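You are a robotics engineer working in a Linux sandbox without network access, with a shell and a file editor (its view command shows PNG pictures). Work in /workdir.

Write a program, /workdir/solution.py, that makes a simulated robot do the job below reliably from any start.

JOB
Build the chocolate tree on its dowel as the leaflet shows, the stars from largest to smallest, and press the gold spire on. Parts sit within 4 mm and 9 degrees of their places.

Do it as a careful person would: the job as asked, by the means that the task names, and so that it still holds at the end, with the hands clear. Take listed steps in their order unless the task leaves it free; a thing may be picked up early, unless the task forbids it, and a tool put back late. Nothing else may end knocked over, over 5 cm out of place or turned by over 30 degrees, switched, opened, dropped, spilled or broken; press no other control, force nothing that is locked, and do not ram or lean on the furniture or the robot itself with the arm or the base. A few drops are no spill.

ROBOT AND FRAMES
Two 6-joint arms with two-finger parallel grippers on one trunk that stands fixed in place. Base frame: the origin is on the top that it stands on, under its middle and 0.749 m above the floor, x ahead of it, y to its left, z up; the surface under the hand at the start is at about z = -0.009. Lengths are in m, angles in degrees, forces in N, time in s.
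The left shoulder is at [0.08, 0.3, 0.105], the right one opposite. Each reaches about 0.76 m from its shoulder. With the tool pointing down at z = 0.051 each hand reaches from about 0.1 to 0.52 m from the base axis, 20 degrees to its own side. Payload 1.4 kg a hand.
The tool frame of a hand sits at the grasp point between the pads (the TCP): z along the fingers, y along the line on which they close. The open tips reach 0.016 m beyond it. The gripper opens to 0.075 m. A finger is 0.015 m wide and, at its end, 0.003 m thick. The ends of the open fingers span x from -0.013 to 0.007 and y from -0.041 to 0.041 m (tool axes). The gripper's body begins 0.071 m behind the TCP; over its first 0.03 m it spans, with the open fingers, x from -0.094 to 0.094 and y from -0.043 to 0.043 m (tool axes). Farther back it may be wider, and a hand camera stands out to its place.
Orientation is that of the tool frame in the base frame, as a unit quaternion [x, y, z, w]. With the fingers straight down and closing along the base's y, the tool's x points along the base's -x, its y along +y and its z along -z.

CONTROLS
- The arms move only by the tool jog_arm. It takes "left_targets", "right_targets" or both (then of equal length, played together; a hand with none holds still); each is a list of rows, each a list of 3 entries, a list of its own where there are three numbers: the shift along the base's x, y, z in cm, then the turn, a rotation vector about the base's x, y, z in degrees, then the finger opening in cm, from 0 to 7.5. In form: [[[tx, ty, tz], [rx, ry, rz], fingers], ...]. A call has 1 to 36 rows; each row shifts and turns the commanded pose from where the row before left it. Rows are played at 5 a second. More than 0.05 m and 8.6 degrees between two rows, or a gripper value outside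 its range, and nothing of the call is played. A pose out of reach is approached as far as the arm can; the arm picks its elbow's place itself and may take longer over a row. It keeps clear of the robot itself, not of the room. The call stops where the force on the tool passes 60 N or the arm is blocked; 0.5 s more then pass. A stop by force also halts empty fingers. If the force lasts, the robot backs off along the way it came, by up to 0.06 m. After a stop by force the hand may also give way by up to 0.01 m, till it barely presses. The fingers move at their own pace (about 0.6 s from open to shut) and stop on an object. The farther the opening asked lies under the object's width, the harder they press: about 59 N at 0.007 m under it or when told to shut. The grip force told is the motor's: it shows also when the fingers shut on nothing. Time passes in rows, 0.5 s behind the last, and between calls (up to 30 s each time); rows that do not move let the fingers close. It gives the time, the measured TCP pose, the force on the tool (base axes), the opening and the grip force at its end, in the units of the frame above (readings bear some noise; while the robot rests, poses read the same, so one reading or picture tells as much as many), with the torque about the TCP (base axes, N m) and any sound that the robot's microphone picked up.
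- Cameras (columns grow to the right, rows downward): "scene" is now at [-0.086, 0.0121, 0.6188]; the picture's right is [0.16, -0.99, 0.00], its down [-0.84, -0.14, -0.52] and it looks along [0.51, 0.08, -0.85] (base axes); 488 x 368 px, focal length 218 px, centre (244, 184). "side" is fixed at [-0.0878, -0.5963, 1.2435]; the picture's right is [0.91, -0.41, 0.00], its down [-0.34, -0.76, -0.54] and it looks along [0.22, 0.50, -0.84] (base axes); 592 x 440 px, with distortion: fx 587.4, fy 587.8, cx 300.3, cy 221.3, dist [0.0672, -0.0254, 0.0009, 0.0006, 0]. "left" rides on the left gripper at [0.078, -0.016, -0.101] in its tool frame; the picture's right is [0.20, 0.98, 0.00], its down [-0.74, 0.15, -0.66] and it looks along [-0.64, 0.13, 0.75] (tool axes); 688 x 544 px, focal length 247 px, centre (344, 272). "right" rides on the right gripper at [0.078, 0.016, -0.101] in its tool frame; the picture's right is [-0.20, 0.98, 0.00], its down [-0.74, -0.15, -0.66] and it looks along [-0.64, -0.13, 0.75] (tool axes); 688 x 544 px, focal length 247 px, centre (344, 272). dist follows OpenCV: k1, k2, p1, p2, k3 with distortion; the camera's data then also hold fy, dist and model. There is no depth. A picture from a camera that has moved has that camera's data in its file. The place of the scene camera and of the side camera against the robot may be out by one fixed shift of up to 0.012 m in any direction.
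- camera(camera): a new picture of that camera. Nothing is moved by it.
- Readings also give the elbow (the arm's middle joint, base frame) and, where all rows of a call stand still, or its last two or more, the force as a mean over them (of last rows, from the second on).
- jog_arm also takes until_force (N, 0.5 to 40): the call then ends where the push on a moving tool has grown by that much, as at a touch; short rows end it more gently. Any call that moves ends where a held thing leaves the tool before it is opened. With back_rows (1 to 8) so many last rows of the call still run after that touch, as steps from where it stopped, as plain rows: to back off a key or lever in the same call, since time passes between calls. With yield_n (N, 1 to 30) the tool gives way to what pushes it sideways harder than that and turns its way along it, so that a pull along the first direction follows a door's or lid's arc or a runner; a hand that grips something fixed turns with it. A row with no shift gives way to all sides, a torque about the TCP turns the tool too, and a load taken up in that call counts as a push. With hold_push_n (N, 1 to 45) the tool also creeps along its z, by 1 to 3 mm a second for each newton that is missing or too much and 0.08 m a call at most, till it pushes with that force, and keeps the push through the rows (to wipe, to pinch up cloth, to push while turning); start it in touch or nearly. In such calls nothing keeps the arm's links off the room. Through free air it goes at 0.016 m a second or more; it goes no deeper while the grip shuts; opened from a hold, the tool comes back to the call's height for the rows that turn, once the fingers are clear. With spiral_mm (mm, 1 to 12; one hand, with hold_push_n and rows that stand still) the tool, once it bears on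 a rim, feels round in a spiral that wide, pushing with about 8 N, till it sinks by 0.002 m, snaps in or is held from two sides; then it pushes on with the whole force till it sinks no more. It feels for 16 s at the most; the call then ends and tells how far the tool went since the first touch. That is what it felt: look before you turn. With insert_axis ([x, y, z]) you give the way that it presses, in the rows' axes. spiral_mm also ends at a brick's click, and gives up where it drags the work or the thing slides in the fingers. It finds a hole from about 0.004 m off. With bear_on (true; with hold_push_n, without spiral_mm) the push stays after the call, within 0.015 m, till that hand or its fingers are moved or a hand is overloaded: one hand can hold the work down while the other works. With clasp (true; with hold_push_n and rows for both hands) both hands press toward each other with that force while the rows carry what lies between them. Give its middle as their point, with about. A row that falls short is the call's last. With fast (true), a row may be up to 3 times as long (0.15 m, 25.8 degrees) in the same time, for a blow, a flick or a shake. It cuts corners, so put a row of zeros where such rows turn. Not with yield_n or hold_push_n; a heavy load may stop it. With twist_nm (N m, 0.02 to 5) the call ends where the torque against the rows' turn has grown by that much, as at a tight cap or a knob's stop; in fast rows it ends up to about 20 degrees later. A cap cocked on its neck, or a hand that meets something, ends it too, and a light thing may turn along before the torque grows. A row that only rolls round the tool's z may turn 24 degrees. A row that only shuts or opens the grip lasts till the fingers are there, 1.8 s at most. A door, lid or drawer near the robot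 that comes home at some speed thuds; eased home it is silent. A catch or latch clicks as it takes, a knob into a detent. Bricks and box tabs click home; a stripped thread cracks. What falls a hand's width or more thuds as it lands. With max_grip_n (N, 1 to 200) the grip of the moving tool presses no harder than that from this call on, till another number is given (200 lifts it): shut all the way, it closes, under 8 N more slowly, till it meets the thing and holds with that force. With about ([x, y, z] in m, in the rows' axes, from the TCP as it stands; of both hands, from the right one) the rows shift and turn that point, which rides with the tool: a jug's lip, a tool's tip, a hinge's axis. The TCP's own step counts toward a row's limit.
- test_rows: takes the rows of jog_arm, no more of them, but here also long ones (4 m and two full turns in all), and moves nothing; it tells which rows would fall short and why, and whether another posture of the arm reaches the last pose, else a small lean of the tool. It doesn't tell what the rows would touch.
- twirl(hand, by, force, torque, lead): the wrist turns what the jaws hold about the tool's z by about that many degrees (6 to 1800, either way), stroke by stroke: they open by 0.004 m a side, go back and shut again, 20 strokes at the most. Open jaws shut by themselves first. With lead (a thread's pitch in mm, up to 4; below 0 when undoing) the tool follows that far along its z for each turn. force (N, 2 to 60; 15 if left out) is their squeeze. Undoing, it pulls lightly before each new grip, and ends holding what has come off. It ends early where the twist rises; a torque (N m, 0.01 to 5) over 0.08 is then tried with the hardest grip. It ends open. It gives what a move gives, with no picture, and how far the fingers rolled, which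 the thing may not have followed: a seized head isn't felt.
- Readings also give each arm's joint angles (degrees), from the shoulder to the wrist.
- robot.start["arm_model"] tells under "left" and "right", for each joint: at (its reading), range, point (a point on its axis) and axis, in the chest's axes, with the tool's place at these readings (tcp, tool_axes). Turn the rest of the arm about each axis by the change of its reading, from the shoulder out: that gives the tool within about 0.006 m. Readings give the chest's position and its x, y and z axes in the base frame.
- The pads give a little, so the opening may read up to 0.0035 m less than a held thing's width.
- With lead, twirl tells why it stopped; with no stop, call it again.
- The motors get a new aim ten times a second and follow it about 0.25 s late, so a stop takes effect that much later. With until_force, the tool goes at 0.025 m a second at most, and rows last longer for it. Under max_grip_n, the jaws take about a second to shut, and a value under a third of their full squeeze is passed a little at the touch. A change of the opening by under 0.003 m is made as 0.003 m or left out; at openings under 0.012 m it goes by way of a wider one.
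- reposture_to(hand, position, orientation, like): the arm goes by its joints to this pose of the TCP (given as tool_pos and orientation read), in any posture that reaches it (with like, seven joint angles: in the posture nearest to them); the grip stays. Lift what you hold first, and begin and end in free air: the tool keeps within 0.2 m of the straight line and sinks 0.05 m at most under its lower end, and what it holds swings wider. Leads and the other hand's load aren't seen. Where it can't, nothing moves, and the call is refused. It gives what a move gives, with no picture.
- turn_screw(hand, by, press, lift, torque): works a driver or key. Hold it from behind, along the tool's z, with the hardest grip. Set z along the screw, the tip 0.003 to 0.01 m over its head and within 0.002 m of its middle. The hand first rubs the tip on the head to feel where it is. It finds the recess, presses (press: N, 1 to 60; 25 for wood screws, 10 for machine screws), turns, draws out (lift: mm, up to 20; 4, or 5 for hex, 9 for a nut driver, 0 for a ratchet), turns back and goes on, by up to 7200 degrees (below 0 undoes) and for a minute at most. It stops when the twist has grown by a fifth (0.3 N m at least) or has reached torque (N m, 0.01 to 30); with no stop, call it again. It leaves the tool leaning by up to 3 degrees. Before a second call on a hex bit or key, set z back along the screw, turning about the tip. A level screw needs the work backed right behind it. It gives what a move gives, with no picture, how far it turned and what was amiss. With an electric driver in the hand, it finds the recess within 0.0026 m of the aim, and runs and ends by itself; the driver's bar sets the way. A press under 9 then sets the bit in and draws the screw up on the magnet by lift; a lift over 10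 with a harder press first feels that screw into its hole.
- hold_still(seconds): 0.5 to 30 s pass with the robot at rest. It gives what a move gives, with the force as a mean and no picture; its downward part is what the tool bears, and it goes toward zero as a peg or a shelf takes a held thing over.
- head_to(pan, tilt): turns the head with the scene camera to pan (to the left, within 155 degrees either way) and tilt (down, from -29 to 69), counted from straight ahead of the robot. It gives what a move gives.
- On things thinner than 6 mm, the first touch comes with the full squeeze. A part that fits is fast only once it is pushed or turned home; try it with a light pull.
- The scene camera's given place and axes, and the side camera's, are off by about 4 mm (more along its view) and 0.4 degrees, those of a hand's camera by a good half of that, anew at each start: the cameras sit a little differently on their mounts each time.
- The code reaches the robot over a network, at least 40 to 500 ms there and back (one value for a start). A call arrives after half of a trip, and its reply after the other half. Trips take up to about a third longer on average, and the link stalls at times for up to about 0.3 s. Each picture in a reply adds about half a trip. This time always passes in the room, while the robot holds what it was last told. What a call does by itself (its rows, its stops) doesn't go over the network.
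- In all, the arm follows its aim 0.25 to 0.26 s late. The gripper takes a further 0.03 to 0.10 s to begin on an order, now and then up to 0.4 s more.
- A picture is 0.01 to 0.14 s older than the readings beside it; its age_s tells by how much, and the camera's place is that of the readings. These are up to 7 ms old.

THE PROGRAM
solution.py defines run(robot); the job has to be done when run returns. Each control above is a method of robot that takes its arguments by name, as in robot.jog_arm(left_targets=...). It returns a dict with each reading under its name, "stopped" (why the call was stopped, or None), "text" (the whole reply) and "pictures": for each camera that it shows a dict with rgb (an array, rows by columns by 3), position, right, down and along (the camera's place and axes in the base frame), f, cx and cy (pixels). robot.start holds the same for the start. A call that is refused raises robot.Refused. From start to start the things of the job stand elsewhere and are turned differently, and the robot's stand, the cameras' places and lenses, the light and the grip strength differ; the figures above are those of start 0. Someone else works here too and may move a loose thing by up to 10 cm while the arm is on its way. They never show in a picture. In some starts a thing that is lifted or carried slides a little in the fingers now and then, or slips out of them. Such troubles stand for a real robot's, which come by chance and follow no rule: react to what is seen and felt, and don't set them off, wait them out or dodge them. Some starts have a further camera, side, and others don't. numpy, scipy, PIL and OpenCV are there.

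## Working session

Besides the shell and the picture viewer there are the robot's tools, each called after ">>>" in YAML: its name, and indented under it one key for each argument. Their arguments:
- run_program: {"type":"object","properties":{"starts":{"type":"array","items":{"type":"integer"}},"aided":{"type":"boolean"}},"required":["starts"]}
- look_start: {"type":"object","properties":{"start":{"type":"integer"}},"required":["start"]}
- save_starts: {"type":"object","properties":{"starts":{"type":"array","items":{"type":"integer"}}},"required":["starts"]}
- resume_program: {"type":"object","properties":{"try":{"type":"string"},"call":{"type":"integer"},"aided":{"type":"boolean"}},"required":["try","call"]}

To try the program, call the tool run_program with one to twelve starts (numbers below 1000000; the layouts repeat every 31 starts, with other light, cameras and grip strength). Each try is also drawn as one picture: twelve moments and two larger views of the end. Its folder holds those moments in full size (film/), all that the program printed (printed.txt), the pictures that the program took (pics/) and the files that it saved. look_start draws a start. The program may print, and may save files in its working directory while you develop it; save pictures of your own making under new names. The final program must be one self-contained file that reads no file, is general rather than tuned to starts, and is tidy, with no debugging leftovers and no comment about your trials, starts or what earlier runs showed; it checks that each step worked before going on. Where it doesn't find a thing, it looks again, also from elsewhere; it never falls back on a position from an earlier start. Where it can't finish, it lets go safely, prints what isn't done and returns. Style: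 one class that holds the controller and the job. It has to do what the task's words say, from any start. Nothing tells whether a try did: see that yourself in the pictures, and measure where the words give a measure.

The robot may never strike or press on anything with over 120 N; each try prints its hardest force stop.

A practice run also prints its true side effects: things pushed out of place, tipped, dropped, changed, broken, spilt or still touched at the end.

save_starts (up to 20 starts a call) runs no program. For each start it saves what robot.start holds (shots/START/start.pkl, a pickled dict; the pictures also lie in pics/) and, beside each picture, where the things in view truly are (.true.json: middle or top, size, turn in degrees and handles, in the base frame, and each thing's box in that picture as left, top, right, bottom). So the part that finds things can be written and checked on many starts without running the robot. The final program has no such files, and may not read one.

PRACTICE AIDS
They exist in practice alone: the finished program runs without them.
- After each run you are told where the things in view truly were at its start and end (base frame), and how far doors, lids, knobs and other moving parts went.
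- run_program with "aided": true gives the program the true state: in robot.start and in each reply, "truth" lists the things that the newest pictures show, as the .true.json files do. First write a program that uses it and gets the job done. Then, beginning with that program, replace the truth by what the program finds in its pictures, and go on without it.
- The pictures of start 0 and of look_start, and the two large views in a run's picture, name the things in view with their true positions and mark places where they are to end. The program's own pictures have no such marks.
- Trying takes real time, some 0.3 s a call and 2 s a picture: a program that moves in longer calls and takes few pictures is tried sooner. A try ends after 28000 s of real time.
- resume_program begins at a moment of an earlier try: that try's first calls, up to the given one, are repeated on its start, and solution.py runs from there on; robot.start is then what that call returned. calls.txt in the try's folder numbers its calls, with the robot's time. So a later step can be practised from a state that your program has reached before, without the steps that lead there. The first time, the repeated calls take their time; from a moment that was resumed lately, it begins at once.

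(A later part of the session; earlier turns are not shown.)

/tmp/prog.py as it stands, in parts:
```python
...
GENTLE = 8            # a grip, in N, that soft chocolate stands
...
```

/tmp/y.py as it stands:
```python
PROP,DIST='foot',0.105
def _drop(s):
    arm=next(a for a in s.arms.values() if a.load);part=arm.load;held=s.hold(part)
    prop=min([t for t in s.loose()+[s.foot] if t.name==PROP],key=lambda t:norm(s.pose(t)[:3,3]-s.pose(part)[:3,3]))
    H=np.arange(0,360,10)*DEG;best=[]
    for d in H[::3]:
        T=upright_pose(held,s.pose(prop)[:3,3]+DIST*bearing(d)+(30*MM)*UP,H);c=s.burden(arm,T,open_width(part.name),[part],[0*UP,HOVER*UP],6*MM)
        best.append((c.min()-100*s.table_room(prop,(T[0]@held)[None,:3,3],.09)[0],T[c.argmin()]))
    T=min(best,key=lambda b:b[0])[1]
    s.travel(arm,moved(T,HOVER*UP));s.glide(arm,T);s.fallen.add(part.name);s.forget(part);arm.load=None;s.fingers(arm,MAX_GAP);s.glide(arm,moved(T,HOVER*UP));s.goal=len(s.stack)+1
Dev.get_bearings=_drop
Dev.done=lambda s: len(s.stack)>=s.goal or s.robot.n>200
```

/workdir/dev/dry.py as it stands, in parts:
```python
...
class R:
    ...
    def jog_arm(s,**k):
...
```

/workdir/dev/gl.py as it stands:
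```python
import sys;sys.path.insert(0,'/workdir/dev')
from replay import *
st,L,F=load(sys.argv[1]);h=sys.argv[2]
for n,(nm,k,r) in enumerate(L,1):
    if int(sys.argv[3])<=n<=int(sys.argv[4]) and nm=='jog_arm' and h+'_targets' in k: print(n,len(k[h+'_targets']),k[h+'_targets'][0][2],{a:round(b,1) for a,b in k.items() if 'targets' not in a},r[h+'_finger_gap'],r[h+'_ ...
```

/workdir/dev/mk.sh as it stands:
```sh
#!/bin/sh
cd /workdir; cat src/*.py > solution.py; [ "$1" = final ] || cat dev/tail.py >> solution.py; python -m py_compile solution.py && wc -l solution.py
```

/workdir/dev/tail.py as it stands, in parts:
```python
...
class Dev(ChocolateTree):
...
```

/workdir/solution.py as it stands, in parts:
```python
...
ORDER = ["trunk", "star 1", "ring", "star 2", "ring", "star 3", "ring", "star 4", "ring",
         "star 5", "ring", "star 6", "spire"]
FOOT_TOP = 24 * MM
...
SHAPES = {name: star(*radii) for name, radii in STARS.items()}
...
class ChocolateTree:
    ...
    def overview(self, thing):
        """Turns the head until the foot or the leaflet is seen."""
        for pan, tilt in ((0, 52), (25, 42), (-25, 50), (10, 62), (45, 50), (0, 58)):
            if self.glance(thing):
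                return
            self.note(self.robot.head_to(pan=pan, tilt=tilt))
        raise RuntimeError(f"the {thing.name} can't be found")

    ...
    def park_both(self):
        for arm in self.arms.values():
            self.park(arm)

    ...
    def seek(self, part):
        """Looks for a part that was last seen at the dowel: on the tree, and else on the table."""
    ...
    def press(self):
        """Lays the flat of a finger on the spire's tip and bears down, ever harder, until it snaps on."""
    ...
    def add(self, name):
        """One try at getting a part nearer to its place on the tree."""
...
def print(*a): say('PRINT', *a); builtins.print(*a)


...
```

```bash
cd /workdir; grep -n "max_grip_n" runs/067_start252/calls.txt | tail -4 | cut -c1-200; grep -n -E "^ *(89[0-9]|94[0-9]|95[0-3])\b" runs/067_start252/calls.txt | cut -c1-140 | tail -24; sed -n '/def drive/,/def glide/p' src/c_move.py
```

```text
890:890 1056.2 s jog_arm
891:891 1057.0 s jog_arm
892:892 1059.0 s jog_arm
893:893 1059.8 s jog_arm
894:894 1061.7 s jog_arm
895:895 1062.7 s jog_arm
896:896 1062.8 s test_rows
897:897 1063.0 s test_rows
898:898 1063.1 s test_rows
899:899 1065.1 s jog_arm
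940:940 1114.8 s camera
941:941 1115.2 s test_rows
942:942 1120.2 s jog_arm
943:943 1122.1 s jog_arm
944:944 1122.2 s test_rows
945:945 1128.1 s jog_arm
946:946 1128.2 s camera
947:947 1129.8 s jog_arm
948:948 1130.0 s camera
949:949 1131.0 s jog_arm
950:950 1131.9 s jog_arm
951:951 1133.3 s jog_arm
952:952 1134.4 s jog_arm
953:953 1135.4 s jog_arm
    def drive(self, arm, aims, **options):
        """Plays joint aims as rows; raises if the arm is stopped or loses its load."""
        for chunk in np.array_split(aims, (len(aims) - 1) // 36 + 1):
            reply = self.robot.jog_arm(**{arm.name + "_targets": self.rows(arm, chunk)}, **options)
            self.note(reply)
            trouble = reply["stopped"] or ("out of reach" in reply["text"] and "a pose was out of reach")
            arm.aim = arm.q if trouble else chunk[-1]
            if arm.load is not None and (arm.gap < arm.held_gap - 8 * MM or "left the tool" in str(trouble)):
                name = arm.load.name
                self.fallen.add(name)
                self.forget(arm.load)
                arm.load = None
                raise RuntimeError(f"the {name} slipped out of the fingers")
            if trouble:
                raise self.snag(arm, aims[-1], f"was stopped: {trouble}")

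    def paced(self, arm, start, goal, stride):
        """Joint aims from a start to a goal, eased in and out, the tool going a stride a row at most."""
        poses = arm_chain(arm.side, np.linspace(start, goal, 21))[2]
        steps = to_step(inverse(poses[:-1]) @ poses[1:])
        count = int(32 * max(norm(steps[:, :3]).max() / stride, norm(steps[:, 3:]).max() / (8 * DEG))) + 1
        return start + np.outer(eased(count), goal - start)

    def travel(self, arm, tool):
        """Takes a tool to a pose by a clear way."""
        goal = self.solve(arm, tool)
        if joint_room(goal) < DEG:
            raise self.snag(arm, goal, "can't reach a pose")
        stops = np.vstack([arm.aim, self.route(arm, goal)])
        legs = []
        for a, b in zip(stops, stops[1:]):
            room = self.clearance(arm, np.linspace(a, b, 12)[2:-2], arm.opening, arm.load).min()
            legs.append(self.paced(arm, a, b, np.clip(1.3 * room, 15 * MM, 32 * MM if arm.load else 45 * MM)))
        aims = np.vstack([np.vstack([leg, leg[-1]]) for leg in legs])
        trial = self.rows(arm, aims[::-(len(aims) // 36 + 1)][::-1])
        if "fall short" in self.robot.test_rows(**{arm.name + "_targets": trial})["text"]:
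            raise self.snag(arm, goal, "can't follow its way")
        self.drive(arm, aims)

    def glide(self, arm, tool, stride=15 * MM, point=np.zeros(3)):
```

```bash
cd /workdir; cat > dev/y4.py <<'E'
def _grasp(s, arm, part):
    global GENTLE
    G=GENTLE
    if part.name=='spire': GENTLE=SOFT
    try: return _g(s,arm,part)
    finally: GENTLE=G
_g=Dev.grasp;Dev.grasp=_grasp
E
(echo "SOFT=1"; cat dev/y4.py) > /tmp/y.py; time python dev/res.py 067_start252 880 /tmp/y.py
```

```text
real	0m45.316s
user	1m2.743s
sys	0m0.380s
```

>>> resume_program:
  try: "067_start252"
  call: 880
  aided: true

```text
start 252: the program ran to its end; ended at 1136 s after 76 calls; force stops 0; side effects: none; picture: runs/068_start252/film.png
truly, at the start (base frame, m): marble tree foot middle [0.315, -0.068, 0.099], turned 97.0 degrees; chocolate trunk middle [0.459, -0.16, 0.009], turned 59.0 degrees; chocolate star middle [0.271, -0.459, 0.002], turned 85.0 degrees; white chocolate ring middle [0.255, -0.195, 0.003], turned -89.0 degrees; chocolate star middle [0.216, 0.125, 0.002], turned -11.0 degrees; white chocolate ring middle [0.19, 0.007, 0.003], turned -112.0 degrees; chocolate star middle [0.296, 0.314, 0.002], turned 85.0 degrees; white chocolate ring middle [0.126, -0.423, 0.003], turned -148.0 degrees; chocolate star middle [0.437, -0.26, 0.002], turned -32.0 degrees; white chocolate ring middle [0.313, -0.341, 0.003], turned 72.0 degrees; chocolate star middle [0.403, 0.201, 0.002], turned -50.0 degrees; white chocolate ring middle [0.394, 0.113, 0.003], turned 24.0 degrees; chocolate star middle [0.051, -0.162, 0.002], turned 38.0 degrees; gold spire middle [0.159, -0.144, 0.01], turned -177.0 degrees; chocolate tree leaflet middle [0.597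, 0.132, 0.129], turned -96.0 degrees
truly, at the end (base frame, m): marble tree foot middle [0.316, -0.068, 0.099], turned 97.0 degrees; chocolate star middle [0.315, -0.068, 0.052], turned -161.0 degrees; white chocolate ring middle [0.316, -0.068, 0.065], turned -89.0 degrees; chocolate star middle [0.316, -0.068, 0.078], turned 49.0 degrees; white chocolate ring middle [0.315, -0.068, 0.091], turned -97.0 degrees; chocolate star middle [0.316, -0.067, 0.104], turned -41.0 degrees; white chocolate ring middle [0.316, -0.068, 0.169], turned 37.0 degrees; chocolate star middle [0.316, -0.067, 0.13], turned -10.0 degrees; white chocolate ring middle [0.315, -0.068, 0.143], turned 137.0 degrees; chocolate star middle [0.316, -0.068, 0.156], turned -100.0 degrees; white chocolate ring middle [0.315, -0.068, 0.117], turned 43.0 degrees; chocolate star middle [0.315, -0.068, 0.182], turned 109.0 degrees; gold spire middle [0.316, -0.068, 0.223], turned -141.0 degrees; chocolate tree leaflet middle [0.597, 0.132, 0.129], turned -96.0 degrees
stack 13 snapped True calls 74 pics 15 clock 1135.8 cpu 4
```

```bash
cd /workdir; cut -c1-200 runs/068_start252/dev.txt; python dev/gl.py 068_start252 right 10 22
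```

```text
PLAN 3 t1046 spire right h4 a-5 cost 0.2  [ 13.4 -13.5]
  look 6 r confirm fits 1 known 15 | spire q0.83 n127 [ 9.1 11.3  1.9] tilt88
  look 9 r confirm fits 2 known 15 | spire q0.72 n150 [ 9.1 11.3  1.9] tilt88
  grasp 14 True 24.3 0.9
  look 19 r check_load fits 2 known 15 | spire q0.87 n114 [ 9.8 10.9  1.6] tilt87 | foot q0.71 n51 [ 8.  15.9  3. ] tilt0
  look 22 r set_on fits 7 known 15 | spire q0.93 n116 [ 8.  16.3  2.9] tilt0 | foot q0.98 n18 [ 7.8 15.9  3.1] tilt0 | off [-2.  -0.1 22.9] true [-2.  0. 23.]
  look 25 r check_load fits 6 known 15 | spire q0.91 n117 [ 8.1 16.3  3. ] tilt0 | foot MISS [ 7.9 15.9  3.1] tilt0
  look 32 r set_on fits 7 known 15 | spire q0.86 n107 [ 8.1 16.5  3.6] tilt1 | foot MISS [ 7.9 15.8  3.1] tilt0 | off [-0.7  0.5  4.5] true [-1.  0.  4.]
  look 33 l set_on fits 7 known 15 | spire q0.81 n102 [ 7.5 15.9  3.2] tilt1 | foot q0.88 n18 [ 7.9 15.7  3.1] tilt0 | off [-1.3  0.1  4.1] true [-1.  0.  4.]
  look 40 r set_on fits 8 known 15 | spire q0.88 n105 [ 7.9 15.9  2.8] tilt1 | foot q0.80 n13 [ 7.9 15.7  3.1] tilt0 | off [ 0.1 -0.9  4.7] true [ 0. -1.  5.]
  look 41 l set_on fits 7 known 15 | spire q0.77 n101 [ 7.7 15.7  2.8] tilt1 | foot q0.86 n18 [ 7.9 15.6  3.1] tilt0 | off [ 0.  -1.   4.7] true [ 0. -1.  5.]
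  look 48 r entered fits 7 known 15 | spire q0.88 n72 [ 8.7 15.4  3. ] tilt1 | foot MISS [ 8.2 15.4  3.1] tilt0 | off [ 0.8  0.5 -2.1] true [ 1.  1. -2.]
  look 49 l entered fits 6 known 15 | spire q0.90 n74 [ 8.  15.1  2.6] tilt1 | foot MISS [ 8.1 15.4  3.1] tilt0 | off [ 0.5  0.3 -2.5] true [ 1.  1. -2.]
  look 54 r leave_on_dowel fits 4 known 15 | foot MISS [ 7.7 15.5  3.1] tilt0 | spire q0.95 n153 [ 9.3 16.4  2.5] tilt0
  look 62 r press fits 1 known 15 | foot MISS [ 7.8 15.2  3.1] tilt0 | spire q0.88 n167 [ 8.8 15.8  2.6] tilt0
  look 66 r press fits 2 known 15 | foot MISS [ 7.6 15.3  3.1] tilt0 | spire q0.79 n268 [ 9.  16.1  2.5] tilt0
   ! 69 None ['heard: snap']
  press 69 [-2.8, -1.6, 0.6] [326.3 -20.5 266. ] [ 0.2  0.2 -0.1  1.2  0.2 -0.7] 0.0
  press 70 [0.7, -0.7, -2.5] [326.3 -20.1 272.9] [ 0.1  0.3 -0.4  0.3 -0.  -0.2] 0.0
  look 72 r press fits 1 known 15 | foot MISS [ 7.  14.4  3.1] tilt0 | spire q0.85 n163 [ 7.4 15.4  1.6] tilt0
10 7 3.58 {} 0.0372 0.1 1056.8 [0.1339, -0.1416, 0.0151] [-1.2, 0.3, 1.7] 
11 1 3.58 {} 0.0372 0.0 1057.6 [0.1338, -0.1411, 0.0146] [-0.1, -0.6, 0.5] 
12 1 3.58 {} 0.0372 0.0 1058.4 [0.1343, -0.1412, 0.0146] [-1.8, -2.0, -0.7] 
13 2 0 {'max_grip_n': 1} 0.0243 1.0 1060.2 [0.1344, -0.1406, 0.0143] [-1.2, -1.6, -0.4] 
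14 2 0 {} 0.0243 0.9 1061.3 [0.1344, -0.1406, 0.0143] [-2.1, -2.3, -0.4] 
18 7 0 {} 0.0243 1.2 1063.7 [0.1355, -0.1402, 0.0644] [0.5, -0.1, -1.9] 
21 26 0 {} 0.0243 0.7 1070.4 [0.308, -0.0704, 0.2439] [1.2, 2.3, 1.9] 
```

```bash
cd /workdir; cat > dev/y5.py <<'E'
_H=FOOT_TOP+sum(SHAPES[n].height for n in ORDER[:-1])
Dev.seat=lambda s:_H+sum(p.shape.height for p in s.stack)
def _adv(s,tries):
    if s.foot.misses:
        s.park_both();s.overview(s.foot)
    if s.stray and s.stray.holder is None: return s.seek(s.stray)
    s.stray=None
    s.press() if s.stack else s.add('spire')
Dev.advance=_adv
Dev.done=lambda s:len(s.stack)>0
Dev.finish=lambda s:builtins.print([l.strip() for l in _LOG if 'grasp' in l])
E
sh dev/mk.sh; (echo "SOFT=1"; cat dev/y4.py dev/y5.py) >> solution.py
```

```text
2216 solution.py
```

>>> run_program:
  starts: [134,1,6,240,36,30,247,12,43,223,227,50]
  aided: true

```text
start 134: the program ran to its end; ended at 272 s after 249 calls; force stops 0; side effects: tr spire broken; picture: runs/069_start134/film.png
truly, at the start (base frame, m): marble tree foot middle [0.331, -0.218, 0.094], turned -97.0 degrees; chocolate trunk middle [0.42, 0.149, 0.004], turned -50.0 degrees; chocolate star middle [0.229, -0.629, -0.003], turned 15.0 degrees; white chocolate ring middle [0.144, -0.009, -0.002], turned 158.0 degrees; chocolate star middle [0.136, -0.125, -0.003], turned 146.0 degrees; white chocolate ring middle [0.35, -0.348, -0.002], turned 3.0 degrees; chocolate star middle [0.279, 0.145, -0.003], turned -87.0 degrees; white chocolate ring middle [0.274, -0.442, -0.002], turned -172.0 degrees; chocolate star middle [0.366, -0.431, -0.003], turned -18.0 degrees; white chocolate ring middle [0.484, -0.263, -0.002], turned -126.0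 degrees; chocolate star middle [0.378, -0.061, -0.003], turned -152.0 degrees; white chocolate ring middle [0.531, 0.077, -0.002], turned 1.0 degrees; chocolate star middle [0.116, -0.436, -0.003], turned -90.0 degrees; gold spire middle [0.564, -0.342, 0.005], turned 105.0 degrees; chocolate tree leaflet middle [0.678, 0.019, 0.124], turned -96.0 degrees
truly, at the end (base frame, m): marble tree foot middle [0.331, -0.218, 0.094], turned -97.0 degrees; chocolate trunk middle [0.42, 0.149, 0.004], turned -50.0 degrees; chocolate star middle [0.229, -0.629, -0.003], turned 15.0 degrees; white chocolate ring middle [0.144, -0.009, -0.002], turned 158.0 degrees; chocolate star middle [0.136, -0.125, -0.003], turned 146.0 degrees; white chocolate ring middle [0.35, -0.348, -0.002], turned 3.0 degrees; chocolate star middle [0.279, 0.145, -0.003], turned -87.0 degrees; white chocolate ring middle [0.274, -0.442, -0.002], turned -172.0 degrees; chocolate star middle [0.366, -0.431, -0.003], turned -18.0 degrees; white chocolate ring middle [0.484, -0.263, -0.002], turned -126.0 degrees; chocolate star middle [0.378, -0.061, -0.003], turned -152.0 degrees; white chocolate ring middle [0.531, 0.077, -0.002], turned 1.0 degrees; chocolate star middle [0.116, -0.436, -0.003], turned -90.0 degrees; gold spire middle [0.331, -0.218, 0.229], turned 15.0 degrees
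Trouble: things have moved round the spire.
Trouble: the spire slipped out of the fingers.
['grasp 153 True 21.8 3.6', 'grasp 184 True 23.1 1.1', 'grasp 209 True 21.8 3.9']
stack 1 snapped False calls 249 pics 40 clock 271.6 cpu 35

start 1: the program ran to its end; ended at 234 s after 203 calls; force stops 0; side effects: none; picture: runs/069_start1/film.png
truly, at the start (base frame, m): marble tree foot middle [0.288, -0.028, 0.095], turned 142.0 degrees; chocolate trunk middle [0.342, 0.177, 0.005], turned 67.0 degrees; chocolate star middle [0.184, -0.213, -0.002], turned -170.0 degrees; white chocolate ring middle [0.357, 0.417, -0.001], turned -143.0 degrees; chocolate star middle [0.445, 0.235, -0.002], turned -143.0 degrees; white chocolate ring middle [0.469, 0.002, -0.001], turned 42.0 degrees; chocolate star middle [0.548, 0.442, -0.002], turned -107.0 degrees; white chocolate ring middle [0.417, 0.064, -0.001], turned -44.0 degrees; chocolate star middle [0.235, 0.227, -0.002], turned -160.0 degrees; white chocolate ring middle [0.477, -0.174, -0.001], turned -168.0 degrees; chocolate star middle [0.661, 0.231, -0.002], turned 167.0 degrees; white chocolate ring middle [0.612, 0.138, -0.001], turned 148.0 degrees; chocolate star middle [0.038, 0.102, -0.002], turned -180.0 degrees; gold spire middle [0.09, -0.055, 0.006], turned 70.0 degrees; chocolate tree leaflet middle [0.76, 0.088, 0.125], turned -134.0 degrees
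truly, at the end (base frame, m): marble tree foot middle [0.288, -0.028, 0.095], turned 142.0 degrees; chocolate trunk middle [0.342, 0.177, 0.005], turned 67.0 degrees; chocolate star middle [0.184, -0.213, -0.002], turned -170.0 degrees; white chocolate ring middle [0.357, 0.417, -0.001], turned -143.0 degrees; chocolate star middle [0.445, 0.235, -0.002], turned -143.0 degrees; white chocolate ring middle [0.469, 0.002, -0.001], turned 42.0 degrees; chocolate star middle [0.548, 0.442, -0.002], turned -107.0 degrees; white chocolate ring middle [0.417, 0.064, -0.001], turned -44.0 degrees; chocolate star middle [0.235, 0.227, -0.002], turned -160.0 degrees; white chocolate ring middle [0.477, -0.174, -0.001], turned -168.0 degrees; chocolate star middle [0.661, 0.231, -0.002], turned 167.0 degrees; white chocolate ring middle [0.612, 0.138, -0.001], turned 148.0 degrees; chocolate star middle [0.038, 0.102, -0.002], turned -180.0 degrees; gold spire middle [0.288, -0.028, 0.22], turned -128.0 degrees
['grasp 141 True 22.1 2.7', 'grasp 176 True 23.5 1.5']
stack 1 snapped False calls 203 pics 41 clock 234.4 cpu 31

start 6: the program ran to its end; ended at 521 s after 429 calls; force stops 0; side effects: tr spire broken; tr spire is still touched; picture: runs/069_start6/film.png
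truly, at the start (base frame, m): marble tree foot middle [0.363, -0.026, 0.103], turned -80.0 degrees; chocolate trunk middle [0.211, 0.078, 0.013], turned -56.0 degrees; chocolate star middle [0.574, -0.191, 0.006], turned -9.0 degrees; white chocolate ring middle [0.134, -0.041, 0.007], turned -7.0 degrees; chocolate star middle [0.307, 0.197, 0.006], turned -90.0 degrees; white chocolate ring middle [0.184, 0.166, 0.007], turned 103.0 degrees; chocolate star middle [0.289, 0.357, 0.006], turned 39.0 degrees; white chocolate ring middle [0.239, -0.241, 0.007], turned 33.0 degrees; chocolate star middle [0.397, -0.178, 0.006], turned -157.0 degrees; white chocolate ring middle [0.472, -0.33, 0.007], turned -97.0 degrees; chocolate star middle [0.413, 0.3, 0.006], turned -82.0 degrees; white chocolate ring middle [0.568, 0.023, 0.007], turned -143.0 degrees; chocolate star middle [0.279, -0.432, 0.006], turned 162.0 degrees; gold spire middle [0.478, 0.026, 0.013], turned -72.0 degrees; chocolate tree leaflet middle [0.563, 0.322, 0.132], turned -85.0 degrees
truly, at the end (base frame, m): marble tree foot middle [0.363, -0.026, 0.103], turned -80.0 degrees; chocolate trunk middle [0.211, 0.078, 0.013], turned -56.0 degrees; chocolate star middle [0.574, -0.191, 0.006], turned -9.0 degrees; white chocolate ring middle [0.134, -0.041, 0.007], turned -7.0 degrees; chocolate star middle [0.307, 0.197, 0.006], turned -90.0 degrees; white chocolate ring middle [0.184, 0.166, 0.007], turned 103.0 degrees; chocolate star middle [0.289, 0.357, 0.006], turned 39.0 degrees; white chocolate ring middle [0.239, -0.241, 0.007], turned 33.0 degrees; chocolate star middle [0.397, -0.178, 0.006], turned -157.0 degrees; white chocolate ring middle [0.472, -0.33, 0.007], turned -97.0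 degrees; chocolate star middle [0.413, 0.3, 0.006], turned -82.0 degrees; white chocolate ring middle [0.568, 0.023, 0.007], turned -143.0 degrees; chocolate star middle [0.279, -0.432, 0.006], turned 162.0 degrees; gold spire middle [0.348, -0.01, 0.263], turned 31.0 degrees; chocolate tree leaflet middle [0.563, 0.322, 0.132], turned -85.0 degrees
Trouble: the spire isn't where it was.
Trouble: the spire isn't where it was.
Trouble: the spire isn't where it was.
Trouble: the spire isn't where it was.
Trouble: the spire isn't where it was.
Trouble: the spire isn't where it was.
Trouble: the spire isn't where it was.
Trouble: the spire isn't where it was.
Trouble: the spire didn't go onto the dowel.
['grasp 108 True 19.6 3.6', 'grasp 138 True 19.9 3.0', 'grasp 352 True 20.3 2.7']
stack 0 snapped False calls 429 pics 93 clock 521.3 cpu 47

start 240: the program ran to its end; ended at 184 s after 171 calls; force stops 0; side effects: none; picture: runs/069_start240/film.png
truly, at the start (base frame, m): marble tree foot middle [0.361, -0.008, 0.099], turned -96.0 degrees; chocolate trunk middle [0.074, 0.137, 0.009], turned -76.0 degrees; chocolate star middle [0.369, -0.247, 0.002], turned 29.0 degrees; white chocolate ring middle [0.363, 0.474, 0.003], turned 74.0 degrees; chocolate star middle [0.306, 0.311, 0.002], turned 20.0 degrees; white chocolate ring middle [0.25, 0.143, 0.003], turned -118.0 degrees; chocolate star middle [0.177, 0.486, 0.002], turned -81.0 degrees; white chocolate ring middle [0.108, -0.014, 0.003], turned 10.0 degrees; chocolate star middle [0.549, 0.065, 0.002], turned 156.0 degrees; white chocolate ring middle [0.215, -0.115, 0.003], turned 108.0 degrees; chocolate star middle [0.368, 0.562, 0.002], turned 115.0 degrees; white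 chocolate ring middle [0.213, 0.02, 0.003], turned 176.0 degrees; chocolate star middle [0.112, -0.173, 0.002], turned 66.0 degrees; gold spire middle [0.348, 0.201, 0.009], turned 4.0 degrees; chocolate tree leaflet middle [0.56, 0.356, 0.129], turned -89.0 degrees
truly, at the end (base frame, m): marble tree foot middle [0.361, -0.008, 0.099], turned -96.0 degrees; chocolate trunk middle [0.074, 0.137, 0.009], turned -76.0 degrees; chocolate star middle [0.369, -0.247, 0.002], turned 29.0 degrees; white chocolate ring middle [0.363, 0.474, 0.003], turned 74.0 degrees; chocolate star middle [0.306, 0.311, 0.002], turned 20.0 degrees; white chocolate ring middle [0.25, 0.143, 0.003], turned -118.0 degrees; chocolate star middle [0.177, 0.486, 0.002], turned -81.0 degrees; white chocolate ring middle [0.108, -0.014, 0.003], turned 10.0 degrees; chocolate star middle [0.549, 0.065, 0.002], turned 156.0 degrees; white chocolate ring middle [0.215, -0.115, 0.003], turned 108.0 degrees; chocolate star middle [0.368, 0.562, 0.002], turned 115.0 degrees; white chocolate ring middle [0.213, 0.02, 0.003], turned 176.0 degrees; chocolate star middle [0.112, -0.173, 0.002], turned 66.0 degrees; gold spire middle [0.361, -0.008, 0.224], turned -141.0 degrees; chocolate tree leaflet middle [0.56, 0.356, 0.129], turned -89.0 degrees
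['grasp 108 True 23.3 2.1', 'grasp 143 True 23.3 1.9']
stack 1 snapped False calls 171 pics 34 clock 184.1 cpu 24

start 36: the program ran to its end; ended at 1268 s after 721 calls; force stops 0; side effects: none; picture: runs/069_start36/film.png
truly, at the start (base frame, m): marble tree foot middle [0.289, -0.058, 0.095], turned -90.0 degrees; chocolate trunk middle [0.184, 0.175, 0.005], turned 6.0 degrees; chocolate star middle [0.393, -0.367, -0.002], turned 27.0 degrees; white chocolate ring middle [0.341, 0.182, -0.001], turned -24.0 degrees; chocolate star middle [0.382, 0.087, -0.002], turned -4.0 degrees; white chocolate ring middle [0.434, -0.056, -0.001], turned -169.0 degrees; chocolate star middle [0.247, 0.318, -0.002], turned -166.0 degrees; white chocolate ring middle [0.41, -0.13, -0.001], turned 31.0 degrees; chocolate star middle [0.302, -0.214, -0.002], turned -96.0 degrees; white chocolate ring middle [0.487, -0.152, -0.001], turned -73.0 degrees; chocolate star middle [0.374, 0.268, -0.002], turned -172.0 degrees; white chocolate ring middle [0.264, 0.194, -0.001], turned 145.0 degrees; chocolate star middle [0.376, -0.531, -0.002], turned -17.0 degrees; gold spire middle [0.154, -0.227, 0.006], turned 40.0 degrees; chocolate tree leaflet middle [0.611, 0.209, 0.125], turned -92.0 degrees
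truly, at the end (base frame, m): marble tree foot middle [0.239, 0.072, 0.095], turned -90.0 degrees; chocolate trunk middle [0.184, 0.175, 0.005], turned 6.0 degrees; chocolate star middle [0.393, -0.367, -0.002], turned 27.0 degrees; white chocolate ring middle [0.341, 0.182, -0.001], turned -24.0 degrees; chocolate star middle [0.382, 0.087, -0.002], turned -4.0 degrees; white chocolate ring middle [0.434, -0.056, -0.001], turned -169.0 degrees; chocolate star middle [0.247, 0.318, -0.002], turned -166.0 degrees; white chocolate ring middle [0.41, -0.13, -0.001], turned 31.0 degrees; chocolate star middle [0.302, -0.214, -0.002], turned -96.0 degrees; white chocolate ring middle [0.487, -0.152, -0.001], turned -73.0 degrees; chocolate star middle [0.374, 0.268, -0.002], turned -172.0 degrees; white chocolate ring middle [0.264, 0.194, -0.001], turned 145.0 degrees; chocolate star middle [0.376, -0.531, -0.002], turned -17.0 degrees; gold spire middle [0.241, 0.053, 0.03], turned -128.0 degrees; chocolate tree leaflet middle [0.611, 0.209, 0.125], turned -92.0 degrees
Trouble: the spire isn't where it was.
Trouble: the spire can't be found.
Trouble: the spire can't be found.
Trouble: the spire can't be found.
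Trouble: the spire can't be found.
Trouble: the spire can't be found.
Trouble: the spire can't be found.
Trouble: the spire can't be found.
Trouble: the spire can't be found.
Trouble: the spire can't be found.
Trouble: the spire isn't where it was.
Trouble: the spire can't be found.
['grasp 108 True 23.5 2.6']
stack 0 snapped False calls 721 pics 172 clock 1267.8 cpu 210

start 30: the program ran to its end; ended at 174 s after 103 calls; force stops 0; side effects: none; picture: runs/069_start30/film.png
truly, at the start (base frame, m): marble tree foot middle [0.369, -0.043, 0.095], turned -86.0 degrees; chocolate trunk middle [0.138, -0.124, 0.005], turned 170.0 degrees; chocolate star middle [0.412, -0.315, -0.002], turned -93.0 degrees; white chocolate ring middle [0.394, 0.372, -0.001], turned -53.0 degrees; chocolate star middle [0.412, 0.147, -0.002], turned -61.0 degrees; white chocolate ring middle [0.466, -0.169, -0.001], turned -85.0 degrees; chocolate star middle [0.215, 0.295, -0.002], turned 162.0 degrees; white chocolate ring middle [0.522, -0.245, -0.001], turned -115.0 degrees; chocolate star middle [0.607, -0.156, -0.002], turned 178.0 degrees; white chocolate ring middle [0.584, -0.273, -0.001], turned -133.0 degrees; chocolate star middle [0.471, 0.328, -0.002], turned -170.0 degrees; white chocolate ring middle [0.525, -0.033, -0.001], turned 56.0 degrees; chocolate star middle [0.351, -0.459, -0.002], turned -1.0 degrees; gold spire middle [0.504, -0.104, 0.006], turned 158.0 degrees; chocolate tree leaflet middle [0.658, 0.197, 0.125], turned -90.0 degrees
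truly, at the end (base frame, m): marble tree foot middle [0.369, -0.043, 0.095], turned -86.0 degrees; chocolate trunk middle [0.138, -0.124, 0.005], turned 170.0 degrees; chocolate star middle [0.412, -0.315, -0.002], turned -93.0 degrees; white chocolate ring middle [0.394, 0.372, -0.001], turned -53.0 degrees; chocolate star middle [0.412, 0.147, -0.002], turned -61.0 degrees; white chocolate ring middle [0.466, -0.169, -0.001], turned -85.0 degrees; chocolate star middle [0.215, 0.295, -0.002], turned 162.0 degrees; white chocolate ring middle [0.522, -0.245, -0.001], turned -115.0 degrees; chocolate star middle [0.607, -0.156, -0.002], turned 178.0 degrees; white chocolate ring middle [0.584, -0.273, -0.001], turned -133.0 degrees; chocolate star middle [0.471, 0.328, -0.002], turned -170.0 degrees; white chocolate ring middle [0.525, -0.033, -0.001], turned 56.0 degrees; chocolate star middle [0.351, -0.459, -0.002], turned -1.0 degrees; gold spire middle [0.369, -0.043, 0.22], turned -143.0 degrees; chocolate tree leaflet middle [0.658, 0.197, 0.125], turned -90.0 degrees
['grasp 71 True 22.8 5.7']
stack 1 snapped False calls 103 pics 29 clock 173.5 cpu 17

start 247: the program ran to its end; ended at 185 s after 117 calls; force stops 0; side effects: none; picture: runs/069_start247/film.png
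truly, at the start (base frame, m): marble tree foot middle [0.369, -0.043, 0.095], turned -86.0 degrees; chocolate trunk middle [0.138, -0.124, 0.005], turned 170.0 degrees; chocolate star middle [0.412, -0.315, -0.002], turned -93.0 degrees; white chocolate ring middle [0.394, 0.372, -0.001], turned -53.0 degrees; chocolate star middle [0.412, 0.147, -0.002], turned -61.0 degrees; white chocolate ring middle [0.466, -0.169, -0.001], turned -85.0 degrees; chocolate star middle [0.215, 0.295, -0.002], turned 162.0 degrees; white chocolate ring middle [0.522, -0.245, -0.001], turned -115.0 degrees; chocolate star middle [0.607, -0.156, -0.002], turned 178.0 degrees; white chocolate ring middle [0.584, -0.273, -0.001], turned -133.0 degrees; chocolate star middle [0.471, 0.328, -0.002], turned -170.0 degrees; white chocolate ring middle [0.525, -0.033, -0.001], turned 56.0 degrees; chocolate star middle [0.351, -0.459, -0.002], turned -1.0 degrees; gold spire middle [0.504, -0.104, 0.006], turned 158.0 degrees; chocolate tree leaflet middle [0.658, 0.197, 0.125], turned -90.0 degrees
truly, at the end (base frame, m): marble tree foot middle [0.369, -0.043, 0.095], turned -86.0 degrees; chocolate trunk middle [0.138, -0.124, 0.005], turned 170.0 degrees; chocolate star middle [0.412, -0.315, -0.002], turned -93.0 degrees; white chocolate ring middle [0.394, 0.372, -0.001], turned -53.0 degrees; chocolate star middle [0.412, 0.147, -0.002], turned -61.0 degrees; white chocolate ring middle [0.466, -0.169, -0.001], turned -85.0 degrees; chocolate star middle [0.215, 0.295, -0.002], turned 162.0 degrees; white chocolate ring middle [0.522, -0.245, -0.001], turned -115.0 degrees; chocolate star middle [0.607, -0.156, -0.002], turned 178.0 degrees; white chocolate ring middle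 [0.584, -0.273, -0.001], turned -133.0 degrees; chocolate star middle [0.471, 0.328, -0.002], turned -170.0 degrees; white chocolate ring middle [0.525, -0.033, -0.001], turned 56.0 degrees; chocolate star middle [0.351, -0.459, -0.002], turned -1.0 degrees; gold spire middle [0.369, -0.043, 0.22], turned -150.0 degrees; chocolate tree leaflet middle [0.658, 0.197, 0.125], turned -90.0 degrees
['grasp 79 True 21.6 1.9']
stack 1 snapped False calls 117 pics 30 clock 184.0 cpu 25

start 12: the program ran to its end; ended at 175 s after 114 calls; force stops 0; side effects: none; picture: runs/069_start12/film.png
truly, at the start (base frame, m): marble tree foot middle [0.179, 0.026, 0.094], turned -60.0 degrees; chocolate trunk middle [0.474, 0.228, 0.003], turned -118.0 degrees; chocolate star middle [0.654, -0.097, -0.004], turned 71.0 degrees; white chocolate ring middle [0.284, 0.34, -0.003], turned -93.0 degrees; chocolate star middle [0.354, 0.171, -0.004], turned -139.0 degrees; white chocolate ring middle [0.311, -0.279, -0.003], turned 124.0 degrees; chocolate star middle [0.252, 0.423, -0.004], turned 18.0 degrees; white chocolate ring middle [0.203, -0.117, -0.003], turned -177.0 degrees; chocolate star middle [0.378, -0.181, -0.004], turned -161.0 degrees; white chocolate ring middle [0.397, 0.024, -0.003], turned -169.0 degrees; chocolate star middle [0.395, 0.351, -0.004], turned 86.0 degrees; white chocolate ring middle [0.477, 0.299, -0.003], turned -71.0 degrees; chocolate star middle [0.385, -0.045, -0.004], turned 98.0 degrees; gold spire middle [0.515, 0.034, 0.004], turned 118.0 degrees; chocolate tree leaflet middle [0.617, 0.365, 0.123], turned -85.0 degrees
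truly, at the end (base frame, m): marble tree foot middle [0.179, 0.026, 0.094], turned -60.0 degrees; chocolate trunk middle [0.474, 0.228, 0.003], turned -118.0 degrees; chocolate star middle [0.654, -0.097, -0.004], turned 71.0 degrees; white chocolate ring middle [0.284, 0.34, -0.003], turned -93.0 degrees; chocolate star middle [0.354, 0.171, -0.004], turned -139.0 degrees; white chocolate ring middle [0.311, -0.279, -0.003], turned 124.0 degrees; chocolate star middle [0.252, 0.423, -0.004], turned 18.0 degrees; white chocolate ring middle [0.203, -0.117, -0.003], turned -177.0 degrees; chocolate star middle [0.378, -0.181, -0.004], turned -161.0 degrees; white chocolate ring middle [0.397, 0.024, -0.003], turned -169.0 degrees; chocolate star middle [0.395, 0.351, -0.004], turned 86.0 degrees; white chocolate ring middle [0.477, 0.299, -0.003], turned -71.0 degrees; chocolate star middle [0.385, -0.045, -0.004], turned 98.0 degrees; gold spire middle [0.179, 0.027, 0.218], turned 136.0 degrees
['grasp 81 True 22.8 5.4']
stack 1 snapped False calls 114 pics 33 clock 174.8 cpu 18

start 43: the program ran to its end; ended at 143 s after 103 calls; force stops 0; side effects: none; picture: runs/069_start43/film.png
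truly, at the start (base frame, m): marble tree foot middle [0.179, 0.026, 0.094], turned -60.0 degrees; chocolate trunk middle [0.474, 0.228, 0.003], turned -118.0 degrees; chocolate star middle [0.654, -0.097, -0.004], turned 71.0 degrees; white chocolate ring middle [0.284, 0.34, -0.003], turned -93.0 degrees; chocolate star middle [0.354, 0.171, -0.004], turned -139.0 degrees; white chocolate ring middle [0.311, -0.279, -0.003], turned 124.0 degrees; chocolate star middle [0.252, 0.423, -0.004], turned 18.0 degrees; white chocolate ring middle [0.203, -0.117, -0.003], turned -177.0 degrees; chocolate star middle [0.378, -0.181, -0.004], turned -161.0 degrees; white chocolate ring middle [0.397, 0.024, -0.003], turned -169.0 degrees; chocolate star middle [0.395, 0.351, -0.004], turned 86.0 degrees; white chocolate ring middle [0.477, 0.299, -0.003], turned -71.0 degrees; chocolate star middle [0.385, -0.045, -0.004], turned 98.0 degrees; gold spire middle [0.515, 0.034, 0.004], turned 118.0 degrees; chocolate tree leaflet middle [0.617, 0.365, 0.123], turned -85.0 degrees
truly, at the end (base frame, m): marble tree foot middle [0.125, -0.046, 0.094], turned -60.0 degrees; chocolate trunk middle [0.474, 0.228, 0.003], turned -118.0 degrees; chocolate star middle [0.654, -0.097, -0.004], turned 71.0 degrees; white chocolate ring middle [0.284, 0.34, -0.003], turned -93.0 degrees; chocolate star middle [0.354, 0.171, -0.004], turned -139.0 degrees; white chocolate ring middle [0.311, -0.279, -0.003], turned 124.0 degrees; chocolate star middle [0.252, 0.423, -0.004], turned 18.0 degrees; white chocolate ring middle [0.203, -0.117, -0.003], turned -177.0 degrees; chocolate star middle [0.378, -0.181, -0.004], turned -161.0 degrees; white chocolate ring middle [0.397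, 0.024, -0.003], turned -169.0 degrees; chocolate star middle [0.395, 0.351, -0.004], turned 86.0 degrees; white chocolate ring middle [0.477, 0.299, -0.003], turned -71.0 degrees; chocolate star middle [0.385, -0.045, -0.004], turned 98.0 degrees; gold spire middle [0.124, -0.046, 0.218], turned 109.0 degrees
['grasp 71 True 23.5 1.6']
stack 1 snapped False calls 103 pics 29 clock 143.1 cpu 14

start 223: the program ran to its end; ended at 247 s after 225 calls; force stops 0; side effects: none; picture: runs/069_start223/film.png
truly, at the start (base frame, m): marble tree foot middle [0.363, -0.026, 0.103], turned -80.0 degrees; chocolate trunk middle [0.211, 0.078, 0.013], turned -56.0 degrees; chocolate star middle [0.574, -0.191, 0.006], turned -9.0 degrees; white chocolate ring middle [0.134, -0.041, 0.007], turned -7.0 degrees; chocolate star middle [0.307, 0.197, 0.006], turned -90.0 degrees; white chocolate ring middle [0.184, 0.166, 0.007], turned 103.0 degrees; chocolate star middle [0.289, 0.357, 0.006], turned 39.0 degrees; white chocolate ring middle [0.239, -0.241, 0.007], turned 33.0 degrees; chocolate star middle [0.397, -0.178, 0.006], turned -157.0 degrees; white chocolate ring middle [0.472, -0.33, 0.007], turned -97.0 degrees; chocolate star middle [0.413, 0.3, 0.006], turned -82.0 degrees; white chocolate ring middle [0.568, 0.023, 0.007], turned -143.0 degrees; chocolate star middle [0.279, -0.432, 0.006], turned 162.0 degrees; gold spire middle [0.478, 0.026, 0.013], turned -72.0 degrees; chocolate tree leaflet middle [0.563, 0.322, 0.132], turned -85.0 degrees
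truly, at the end (base frame, m): marble tree foot middle [0.363, -0.026, 0.103], turned -80.0 degrees; chocolate trunk middle [0.211, 0.078, 0.013], turned -56.0 degrees; chocolate star middle [0.574, -0.191, 0.006], turned -9.0 degrees; white chocolate ring middle [0.134, -0.041, 0.007], turned -7.0 degrees; chocolate star middle [0.307, 0.197, 0.006], turned -90.0 degrees; white chocolate ring middle [0.184, 0.166, 0.007], turned 103.0 degrees; chocolate star middle [0.289, 0.357, 0.006], turned 39.0 degrees; white chocolate ring middle [0.239, -0.241, 0.007], turned 33.0 degrees; chocolate star middle [0.397, -0.178, 0.006], turned -157.0 degrees; white chocolate ring middle [0.472, -0.33, 0.007], turned -97.0 degrees; chocolate star middle [0.413, 0.3, 0.006], turned -82.0 degrees; white chocolate ring middle [0.568, 0.023, 0.007], turned -143.0 degrees; chocolate star middle [0.279, -0.432, 0.006], turned 162.0 degrees; gold spire middle [0.363, -0.026, 0.227], turned 146.0 degrees; chocolate tree leaflet middle [0.563, 0.322, 0.132], turned -85.0 degrees
Trouble: the spire isn't where it was.
['grasp 158 True 22.6 5.2', 'grasp 192 True 24.4 2.5']
stack 1 snapped False calls 225 pics 35 clock 246.6 cpu 29

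start 227: the program ran to its end; ended at 305 s after 254 calls; force stops 0; side effects: none; picture: runs/069_start227/film.png
truly, at the start (base frame, m): marble tree foot middle [0.331, -0.218, 0.094], turned -97.0 degrees; chocolate trunk middle [0.42, 0.149, 0.004], turned -50.0 degrees; chocolate star middle [0.229, -0.629, -0.003], turned 15.0 degrees; white chocolate ring middle [0.144, -0.009, -0.002], turned 158.0 degrees; chocolate star middle [0.136, -0.125, -0.003], turned 146.0 degrees; white chocolate ring middle [0.35, -0.348, -0.002], turned 3.0 degrees; chocolate star middle [0.279, 0.145, -0.003], turned -87.0 degrees; white chocolate ring middle [0.274, -0.442, -0.002], turned -172.0 degrees; chocolate star middle [0.366, -0.431, -0.003], turned -18.0 degrees; white chocolate ring middle [0.484, -0.263, -0.002], turned -126.0 degrees; chocolate star middle [0.378, -0.061, -0.003], turned -152.0 degrees; white chocolate ring middle [0.531, 0.077, -0.002], turned 1.0 degrees; chocolate star middle [0.116, -0.436, -0.003], turned -90.0 degrees; gold spire middle [0.564, -0.343, 0.005], turned 105.0 degrees; chocolate tree leaflet middle [0.678, 0.019, 0.124], turned -96.0 degrees
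truly, at the end (base frame, m): marble tree foot middle [0.331, -0.218, 0.094], turned -97.0 degrees; chocolate trunk middle [0.42, 0.149, 0.004], turned -50.0 degrees; chocolate star middle [0.229, -0.629, -0.003], turned 15.0 degrees; white chocolate ring middle [0.144, -0.009, -0.002], turned 158.0 degrees; chocolate star middle [0.136, -0.125, -0.003], turned 146.0 degrees; white chocolate ring middle [0.35, -0.348, -0.002], turned 3.0 degrees; chocolate star middle [0.279, 0.145, -0.003], turned -87.0 degrees; white chocolate ring middle [0.274, -0.442, -0.002], turned -172.0 degrees; chocolate star middle [0.366, -0.431, -0.003], turned -18.0 degrees; white chocolate ring middle [0.484, -0.263, -0.002], turned -126.0 degrees; chocolate star middle [0.378, -0.061, -0.003], turned -152.0 degrees; white chocolate ring middle [0.531, 0.077, -0.002], turned 1.0 degrees; gold spire middle [0.331, -0.218, 0.219], turned 157.0 degrees
Trouble: the spire isn't where it was.
['grasp 174 True 24.2 1.3', 'grasp 209 True 23.2 4.8']
stack 1 snapped False calls 254 pics 44 clock 304.3 cpu 41

start 50: the program ran to its end; ended at 148 s after 110 calls; force stops 0; side effects: none; picture: runs/069_start50/film.png
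truly, at the start (base frame, m): marble tree foot middle [0.368, -0.041, 0.103], turned -96.0 degrees; chocolate trunk middle [0.29, 0.157, 0.013], turned 138.0 degrees; chocolate star middle [0.487, -0.3, 0.006], turned 138.0 degrees; white chocolate ring middle [0.509, 0.042, 0.007], turned -80.0 degrees; chocolate star middle [0.257, 0.373, 0.006], turned -58.0 degrees; white chocolate ring middle [0.2, -0.158, 0.007], turned 13.0 degrees; chocolate star middle [0.467, 0.383, 0.006], turned -81.0 degrees; white chocolate ring middle [0.293, -0.433, 0.007], turned -151.0 degrees; chocolate star middle [0.498, -0.126, 0.006], turned -100.0 degrees; white chocolate ring middle [0.2, -0.098, 0.007], turned 157.0 degrees; chocolate star middle [0.195, 0.173, 0.006], turned -25.0 degrees; white chocolate ring middle [0.461, 0.215, 0.007], turned 76.0 degrees; chocolate star middle [0.286, -0.346, 0.006], turned -55.0 degrees; gold spire middle [0.244, 0.017, 0.013], turned -28.0 degrees; chocolate tree leaflet middle [0.682, 0.185, 0.132], turned -99.0 degrees
truly, at the end (base frame, m): marble tree foot middle [0.368, -0.041, 0.103], turned -96.0 degrees; chocolate trunk middle [0.29, 0.157, 0.013], turned 138.0 degrees; chocolate star middle [0.487, -0.3, 0.006], turned 138.0 degrees; white chocolate ring middle [0.509, 0.042, 0.007], turned -80.0 degrees; chocolate star middle [0.257, 0.373, 0.006], turned -58.0 degrees; white chocolate ring middle [0.2, -0.158, 0.007], turned 13.0 degrees; chocolate star middle [0.467, 0.383, 0.006], turned -81.0 degrees; white chocolate ring middle [0.293, -0.433, 0.007], turned -151.0 degrees; chocolate star middle [0.498, -0.126, 0.006], turned -100.0 degrees; white chocolate ring middle [0.2, -0.098, 0.007], turned 157.0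 degrees; chocolate star middle [0.195, 0.173, 0.006], turned -25.0 degrees; white chocolate ring middle [0.461, 0.215, 0.007], turned 76.0 degrees; chocolate star middle [0.286, -0.346, 0.006], turned -55.0 degrees; gold spire middle [0.368, -0.041, 0.228], turned -130.0 degrees
['grasp 73 True 24.4 2.5']
stack 1 snapped False calls 110 pics 31 clock 147.7 cpu 18
```

```bash
cd /workdir; python dev/gl.py 069_start134 right 148 154;python dev/gl.py 069_start6 right 104 109;python dev/gl.py 069_start6 left 104 109; cat > solution.py <<'E'
def run(robot):
    Z=[0,0,0]
    h=min(('left','right'),key=lambda h:robot.start[h+'_tool_pos'][2])
    def go(o,**k):
        r=robot.jog_arm(**{h+'_targets':[[Z,Z,o]]*2},**k); return '%.1f/%.1f'%(r[h+'_finger_gap']*1e3,r[h+'_gripper_force'])
    print(go(3.16,max_grip_n=200),go(2.85))
    print(' | '.join(go(2.54)+' '+go(2.23) for k in range(30)))
    print(' | '.join(go(2.23) for k in range(10)))
    go(4)
E
cut -c1-180 runs/069_start36/dev.txt | sed -n '1,60p' | grep -v "survey" | head -30
```

```text
148 1 3.58 {} 0.036 0.1 143.3 [0.5608, -0.3119, 0.0409] [-3.7, -1.5, -1.9] 
149 7 3.58 {} 0.036 0.0 145.4 [0.5591, -0.3123, 0.0146] [-2.1, -0.7, 1.2] 
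150 1 3.58 {} 0.036 0.0 146.3 [0.5595, -0.3122, 0.0132] [0.2, 0.6, 2.8] 
151 1 3.58 {} 0.036 0.0 147.2 [0.5596, -0.3123, 0.0118] [0.4, -0.1, 2.0] 
152 2 0 {'max_grip_n': 1} 0.0218 3.5 149.1 [0.5606, -0.312, 0.0108] [-5.4, -2.7, -0.1] 
153 2 0 {} 0.0218 3.6 150.1 [0.5606, -0.312, 0.0108] [-5.5, -1.7, -0.2] 
104 1 3.5800000000000005 {} 0.036 0.1 122.0 [0.4821, 0.0144, 0.0436] [-6.5, 3.3, -2.7] 
105 7 3.5800000000000005 {} 0.036 0.1 124.0 [0.4807, 0.0145, 0.0189] [-0.2, -0.2, 0.9] 
106 1 3.5800000000000005 {} 0.036 0.0 124.9 [0.4813, 0.0143, 0.0153] [-5.8, 4.4, 0.1] 
107 2 0 {'max_grip_n': 1} 0.0195 2.0 127.6 [0.483, 0.0132, 0.0152] [4.1, -2.1, 1.8] 
108 2 0 {} 0.0196 3.6 128.7 [0.483, 0.0132, 0.0152] [4.3, -3.2, 2.1] 
  glance 1 leaflet True [518.1 216.5]
  glance 2 foot True [288.6 -57.8]
  glance 9 foot True [ 0.2 -0.2]
  glance 13 foot True [ 0.2 -0.1]
  glance 17 foot True [ 0.1 -0. ]
  glance 32 foot True [ 0. -0.]
PLAN 93 t104 spire right h40 a-20 cost 3.5 relay [ 18.  -20.5]
  look 96 r confirm fits 6 known 15 | spire q0.82 n107 [ 0.  -0.3  2. ] tilt88
  look 100 r confirm fits 4 known 15 | spire q0.78 n121 [-0.  -0.3  1.9] tilt88
  grasp 108 True 23.5 2.6
  look 113 r check_load fits 7 known 15 | spire q0.92 n123 [ 1.  -1.1  1.1] tilt88 | foot q0.81 n19 [-0.4 -0.2  3. ] tilt0
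  glance 117 foot False [0. 0.]
  look 117 r put_down fits 5 known 15 | spire MISS [-2.5  4.2 -2.1] tilt83 | foot MISS [  69.6 -130.2    3. ] tilt0
  glance 125 foot False [0. 0.]
  look 125 r confirm fits 4 known 15 | spire MISS [ -8.2  10.7 -20.9] tilt88
  FORGET 128 spire
  glance 129 foot False [0. 0.]
  look 129 r inspect fits 9 known 14
PRINT Trouble: the spire isn't where it was.
  glance 132 foot True [-54.5 126.1]
  FORGET 189 trunk
  FORGET 189 star 1
  FORGET 189 ring
  FORGET 189 star 2
  FORGET 189 ring
  FORGET 189 star 3
  FORGET 189 ring
  FORGET 189 star 4
  FORGET 189 ring
  FORGET 189 star 5
```

>>> resume_program:
  try: "069_start134"
  call: 151

```text
start 134: the program ran to its end; ended at 227 s after 73 calls; force stops 0; side effects: none; picture: runs/070_start134/film.png
truly, at the start (base frame, m): marble tree foot middle [0.331, -0.218, 0.094], turned -97.0 degrees; chocolate trunk middle [0.42, 0.149, 0.004], turned -50.0 degrees; chocolate star middle [0.229, -0.629, -0.003], turned 15.0 degrees; white chocolate ring middle [0.144, -0.009, -0.002], turned 158.0 degrees; chocolate star middle [0.136, -0.125, -0.003], turned 146.0 degrees; white chocolate ring middle [0.35, -0.348, -0.002], turned 3.0 degrees; chocolate star middle [0.279, 0.145, -0.003], turned -87.0 degrees; white chocolate ring middle [0.274, -0.442, -0.002], turned -172.0 degrees; chocolate star middle [0.366, -0.431, -0.003], turned -18.0 degrees; white chocolate ring middle [0.484, -0.263, -0.002], turned -126.0 degrees; chocolate star middle [0.378, -0.061, -0.003], turned -152.0 degrees; white chocolate ring middle [0.531, 0.077, -0.002], turned 1.0 degrees; chocolate star middle [0.116, -0.436, -0.003], turned -90.0 degrees; gold spire middle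 [0.564, -0.342, 0.005], turned 105.0 degrees; chocolate tree leaflet middle [0.678, 0.019, 0.124], turned -96.0 degrees
truly, at the end (base frame, m): marble tree foot middle [0.331, -0.218, 0.094], turned -97.0 degrees; chocolate trunk middle [0.42, 0.149, 0.004], turned -50.0 degrees; chocolate star middle [0.229, -0.629, -0.003], turned 15.0 degrees; white chocolate ring middle [0.144, -0.009, -0.002], turned 158.0 degrees; chocolate star middle [0.136, -0.125, -0.003], turned 146.0 degrees; white chocolate ring middle [0.35, -0.348, -0.002], turned 3.0 degrees; chocolate star middle [0.279, 0.145, -0.003], turned -87.0 degrees; white chocolate ring middle [0.274, -0.442, -0.002], turned -172.0 degrees; chocolate star middle [0.366, -0.431, -0.003], turned -18.0 degrees; white chocolate ring middle [0.484, -0.263, -0.002], turned -126.0 degrees; chocolate star middle [0.378, -0.061, -0.003], turned -152.0 degrees; white chocolate ring middle [0.531, 0.077, -0.002], turned 1.0 degrees; chocolate star middle [0.116, -0.436, -0.003], turned -90.0 degrees; gold spire middle [0.566, -0.347, 0.004], turned 27.0 degrees; chocolate tree leaflet middle [0.678, 0.019, 0.124], turned -96.0 degrees
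32.0/0.0 29.0/0.1
25.1/0.0 22.4/3.3 | 25.7/0.0 21.1/4.8 | 25.1/0.1 22.1/0.2 | 25.1/0.1 22.1/0.0 | 25.1/0.0 22.1/0.2 | 25.1/0.1 22.1/0.2 | 25.1/0.1 22.1/0.1 | 25.1/0.0 22.4/0.1 | 25.4/0.1 22.4/0.1 | 25.4/0.0 22.4/0.0 | 25.4/0.0 22.4/0.2 | 25.4/0.1 22.4/0.0 | 25.4/0.0 22.4/0.5 | 25.4/0.0 22.4/0.1 | 25.4/0.4 22.4/0.2 | 25.4/0.0 22.4/0.0 | 25.4/0.0 22.4/0.2 | 25.4/0.1 22.4/0.0 | 25.4/0.1 22.4/0.0 | 25.4/0.1 22.4/0.0 | 25.4/0.0 22.4/0.1 | 25.4/0.1 22.4/0.1 | 25.4/0.0 22.4/0.0 | 25.4/0.1 22.4/0.1 | 25.4/0.1 22.4/0.1 | 25.4/0.2 22.4/0.2 | 25.4/0.0 22.4/0.1 | 25.4/0.1 22.4/0.2 | 25.4/0.0 22.4/0.2 | 25.4/0.0 22.4/0.1
22.4/0.0 | 22.4/0.2 | 22.4/0.0 | 22.4/0.1 | 22.4/0.0 | 22.4/0.0 | 22.4/0.0 | 22.4/0.1 | 22.4/0.1 | 22.4/0.0
```

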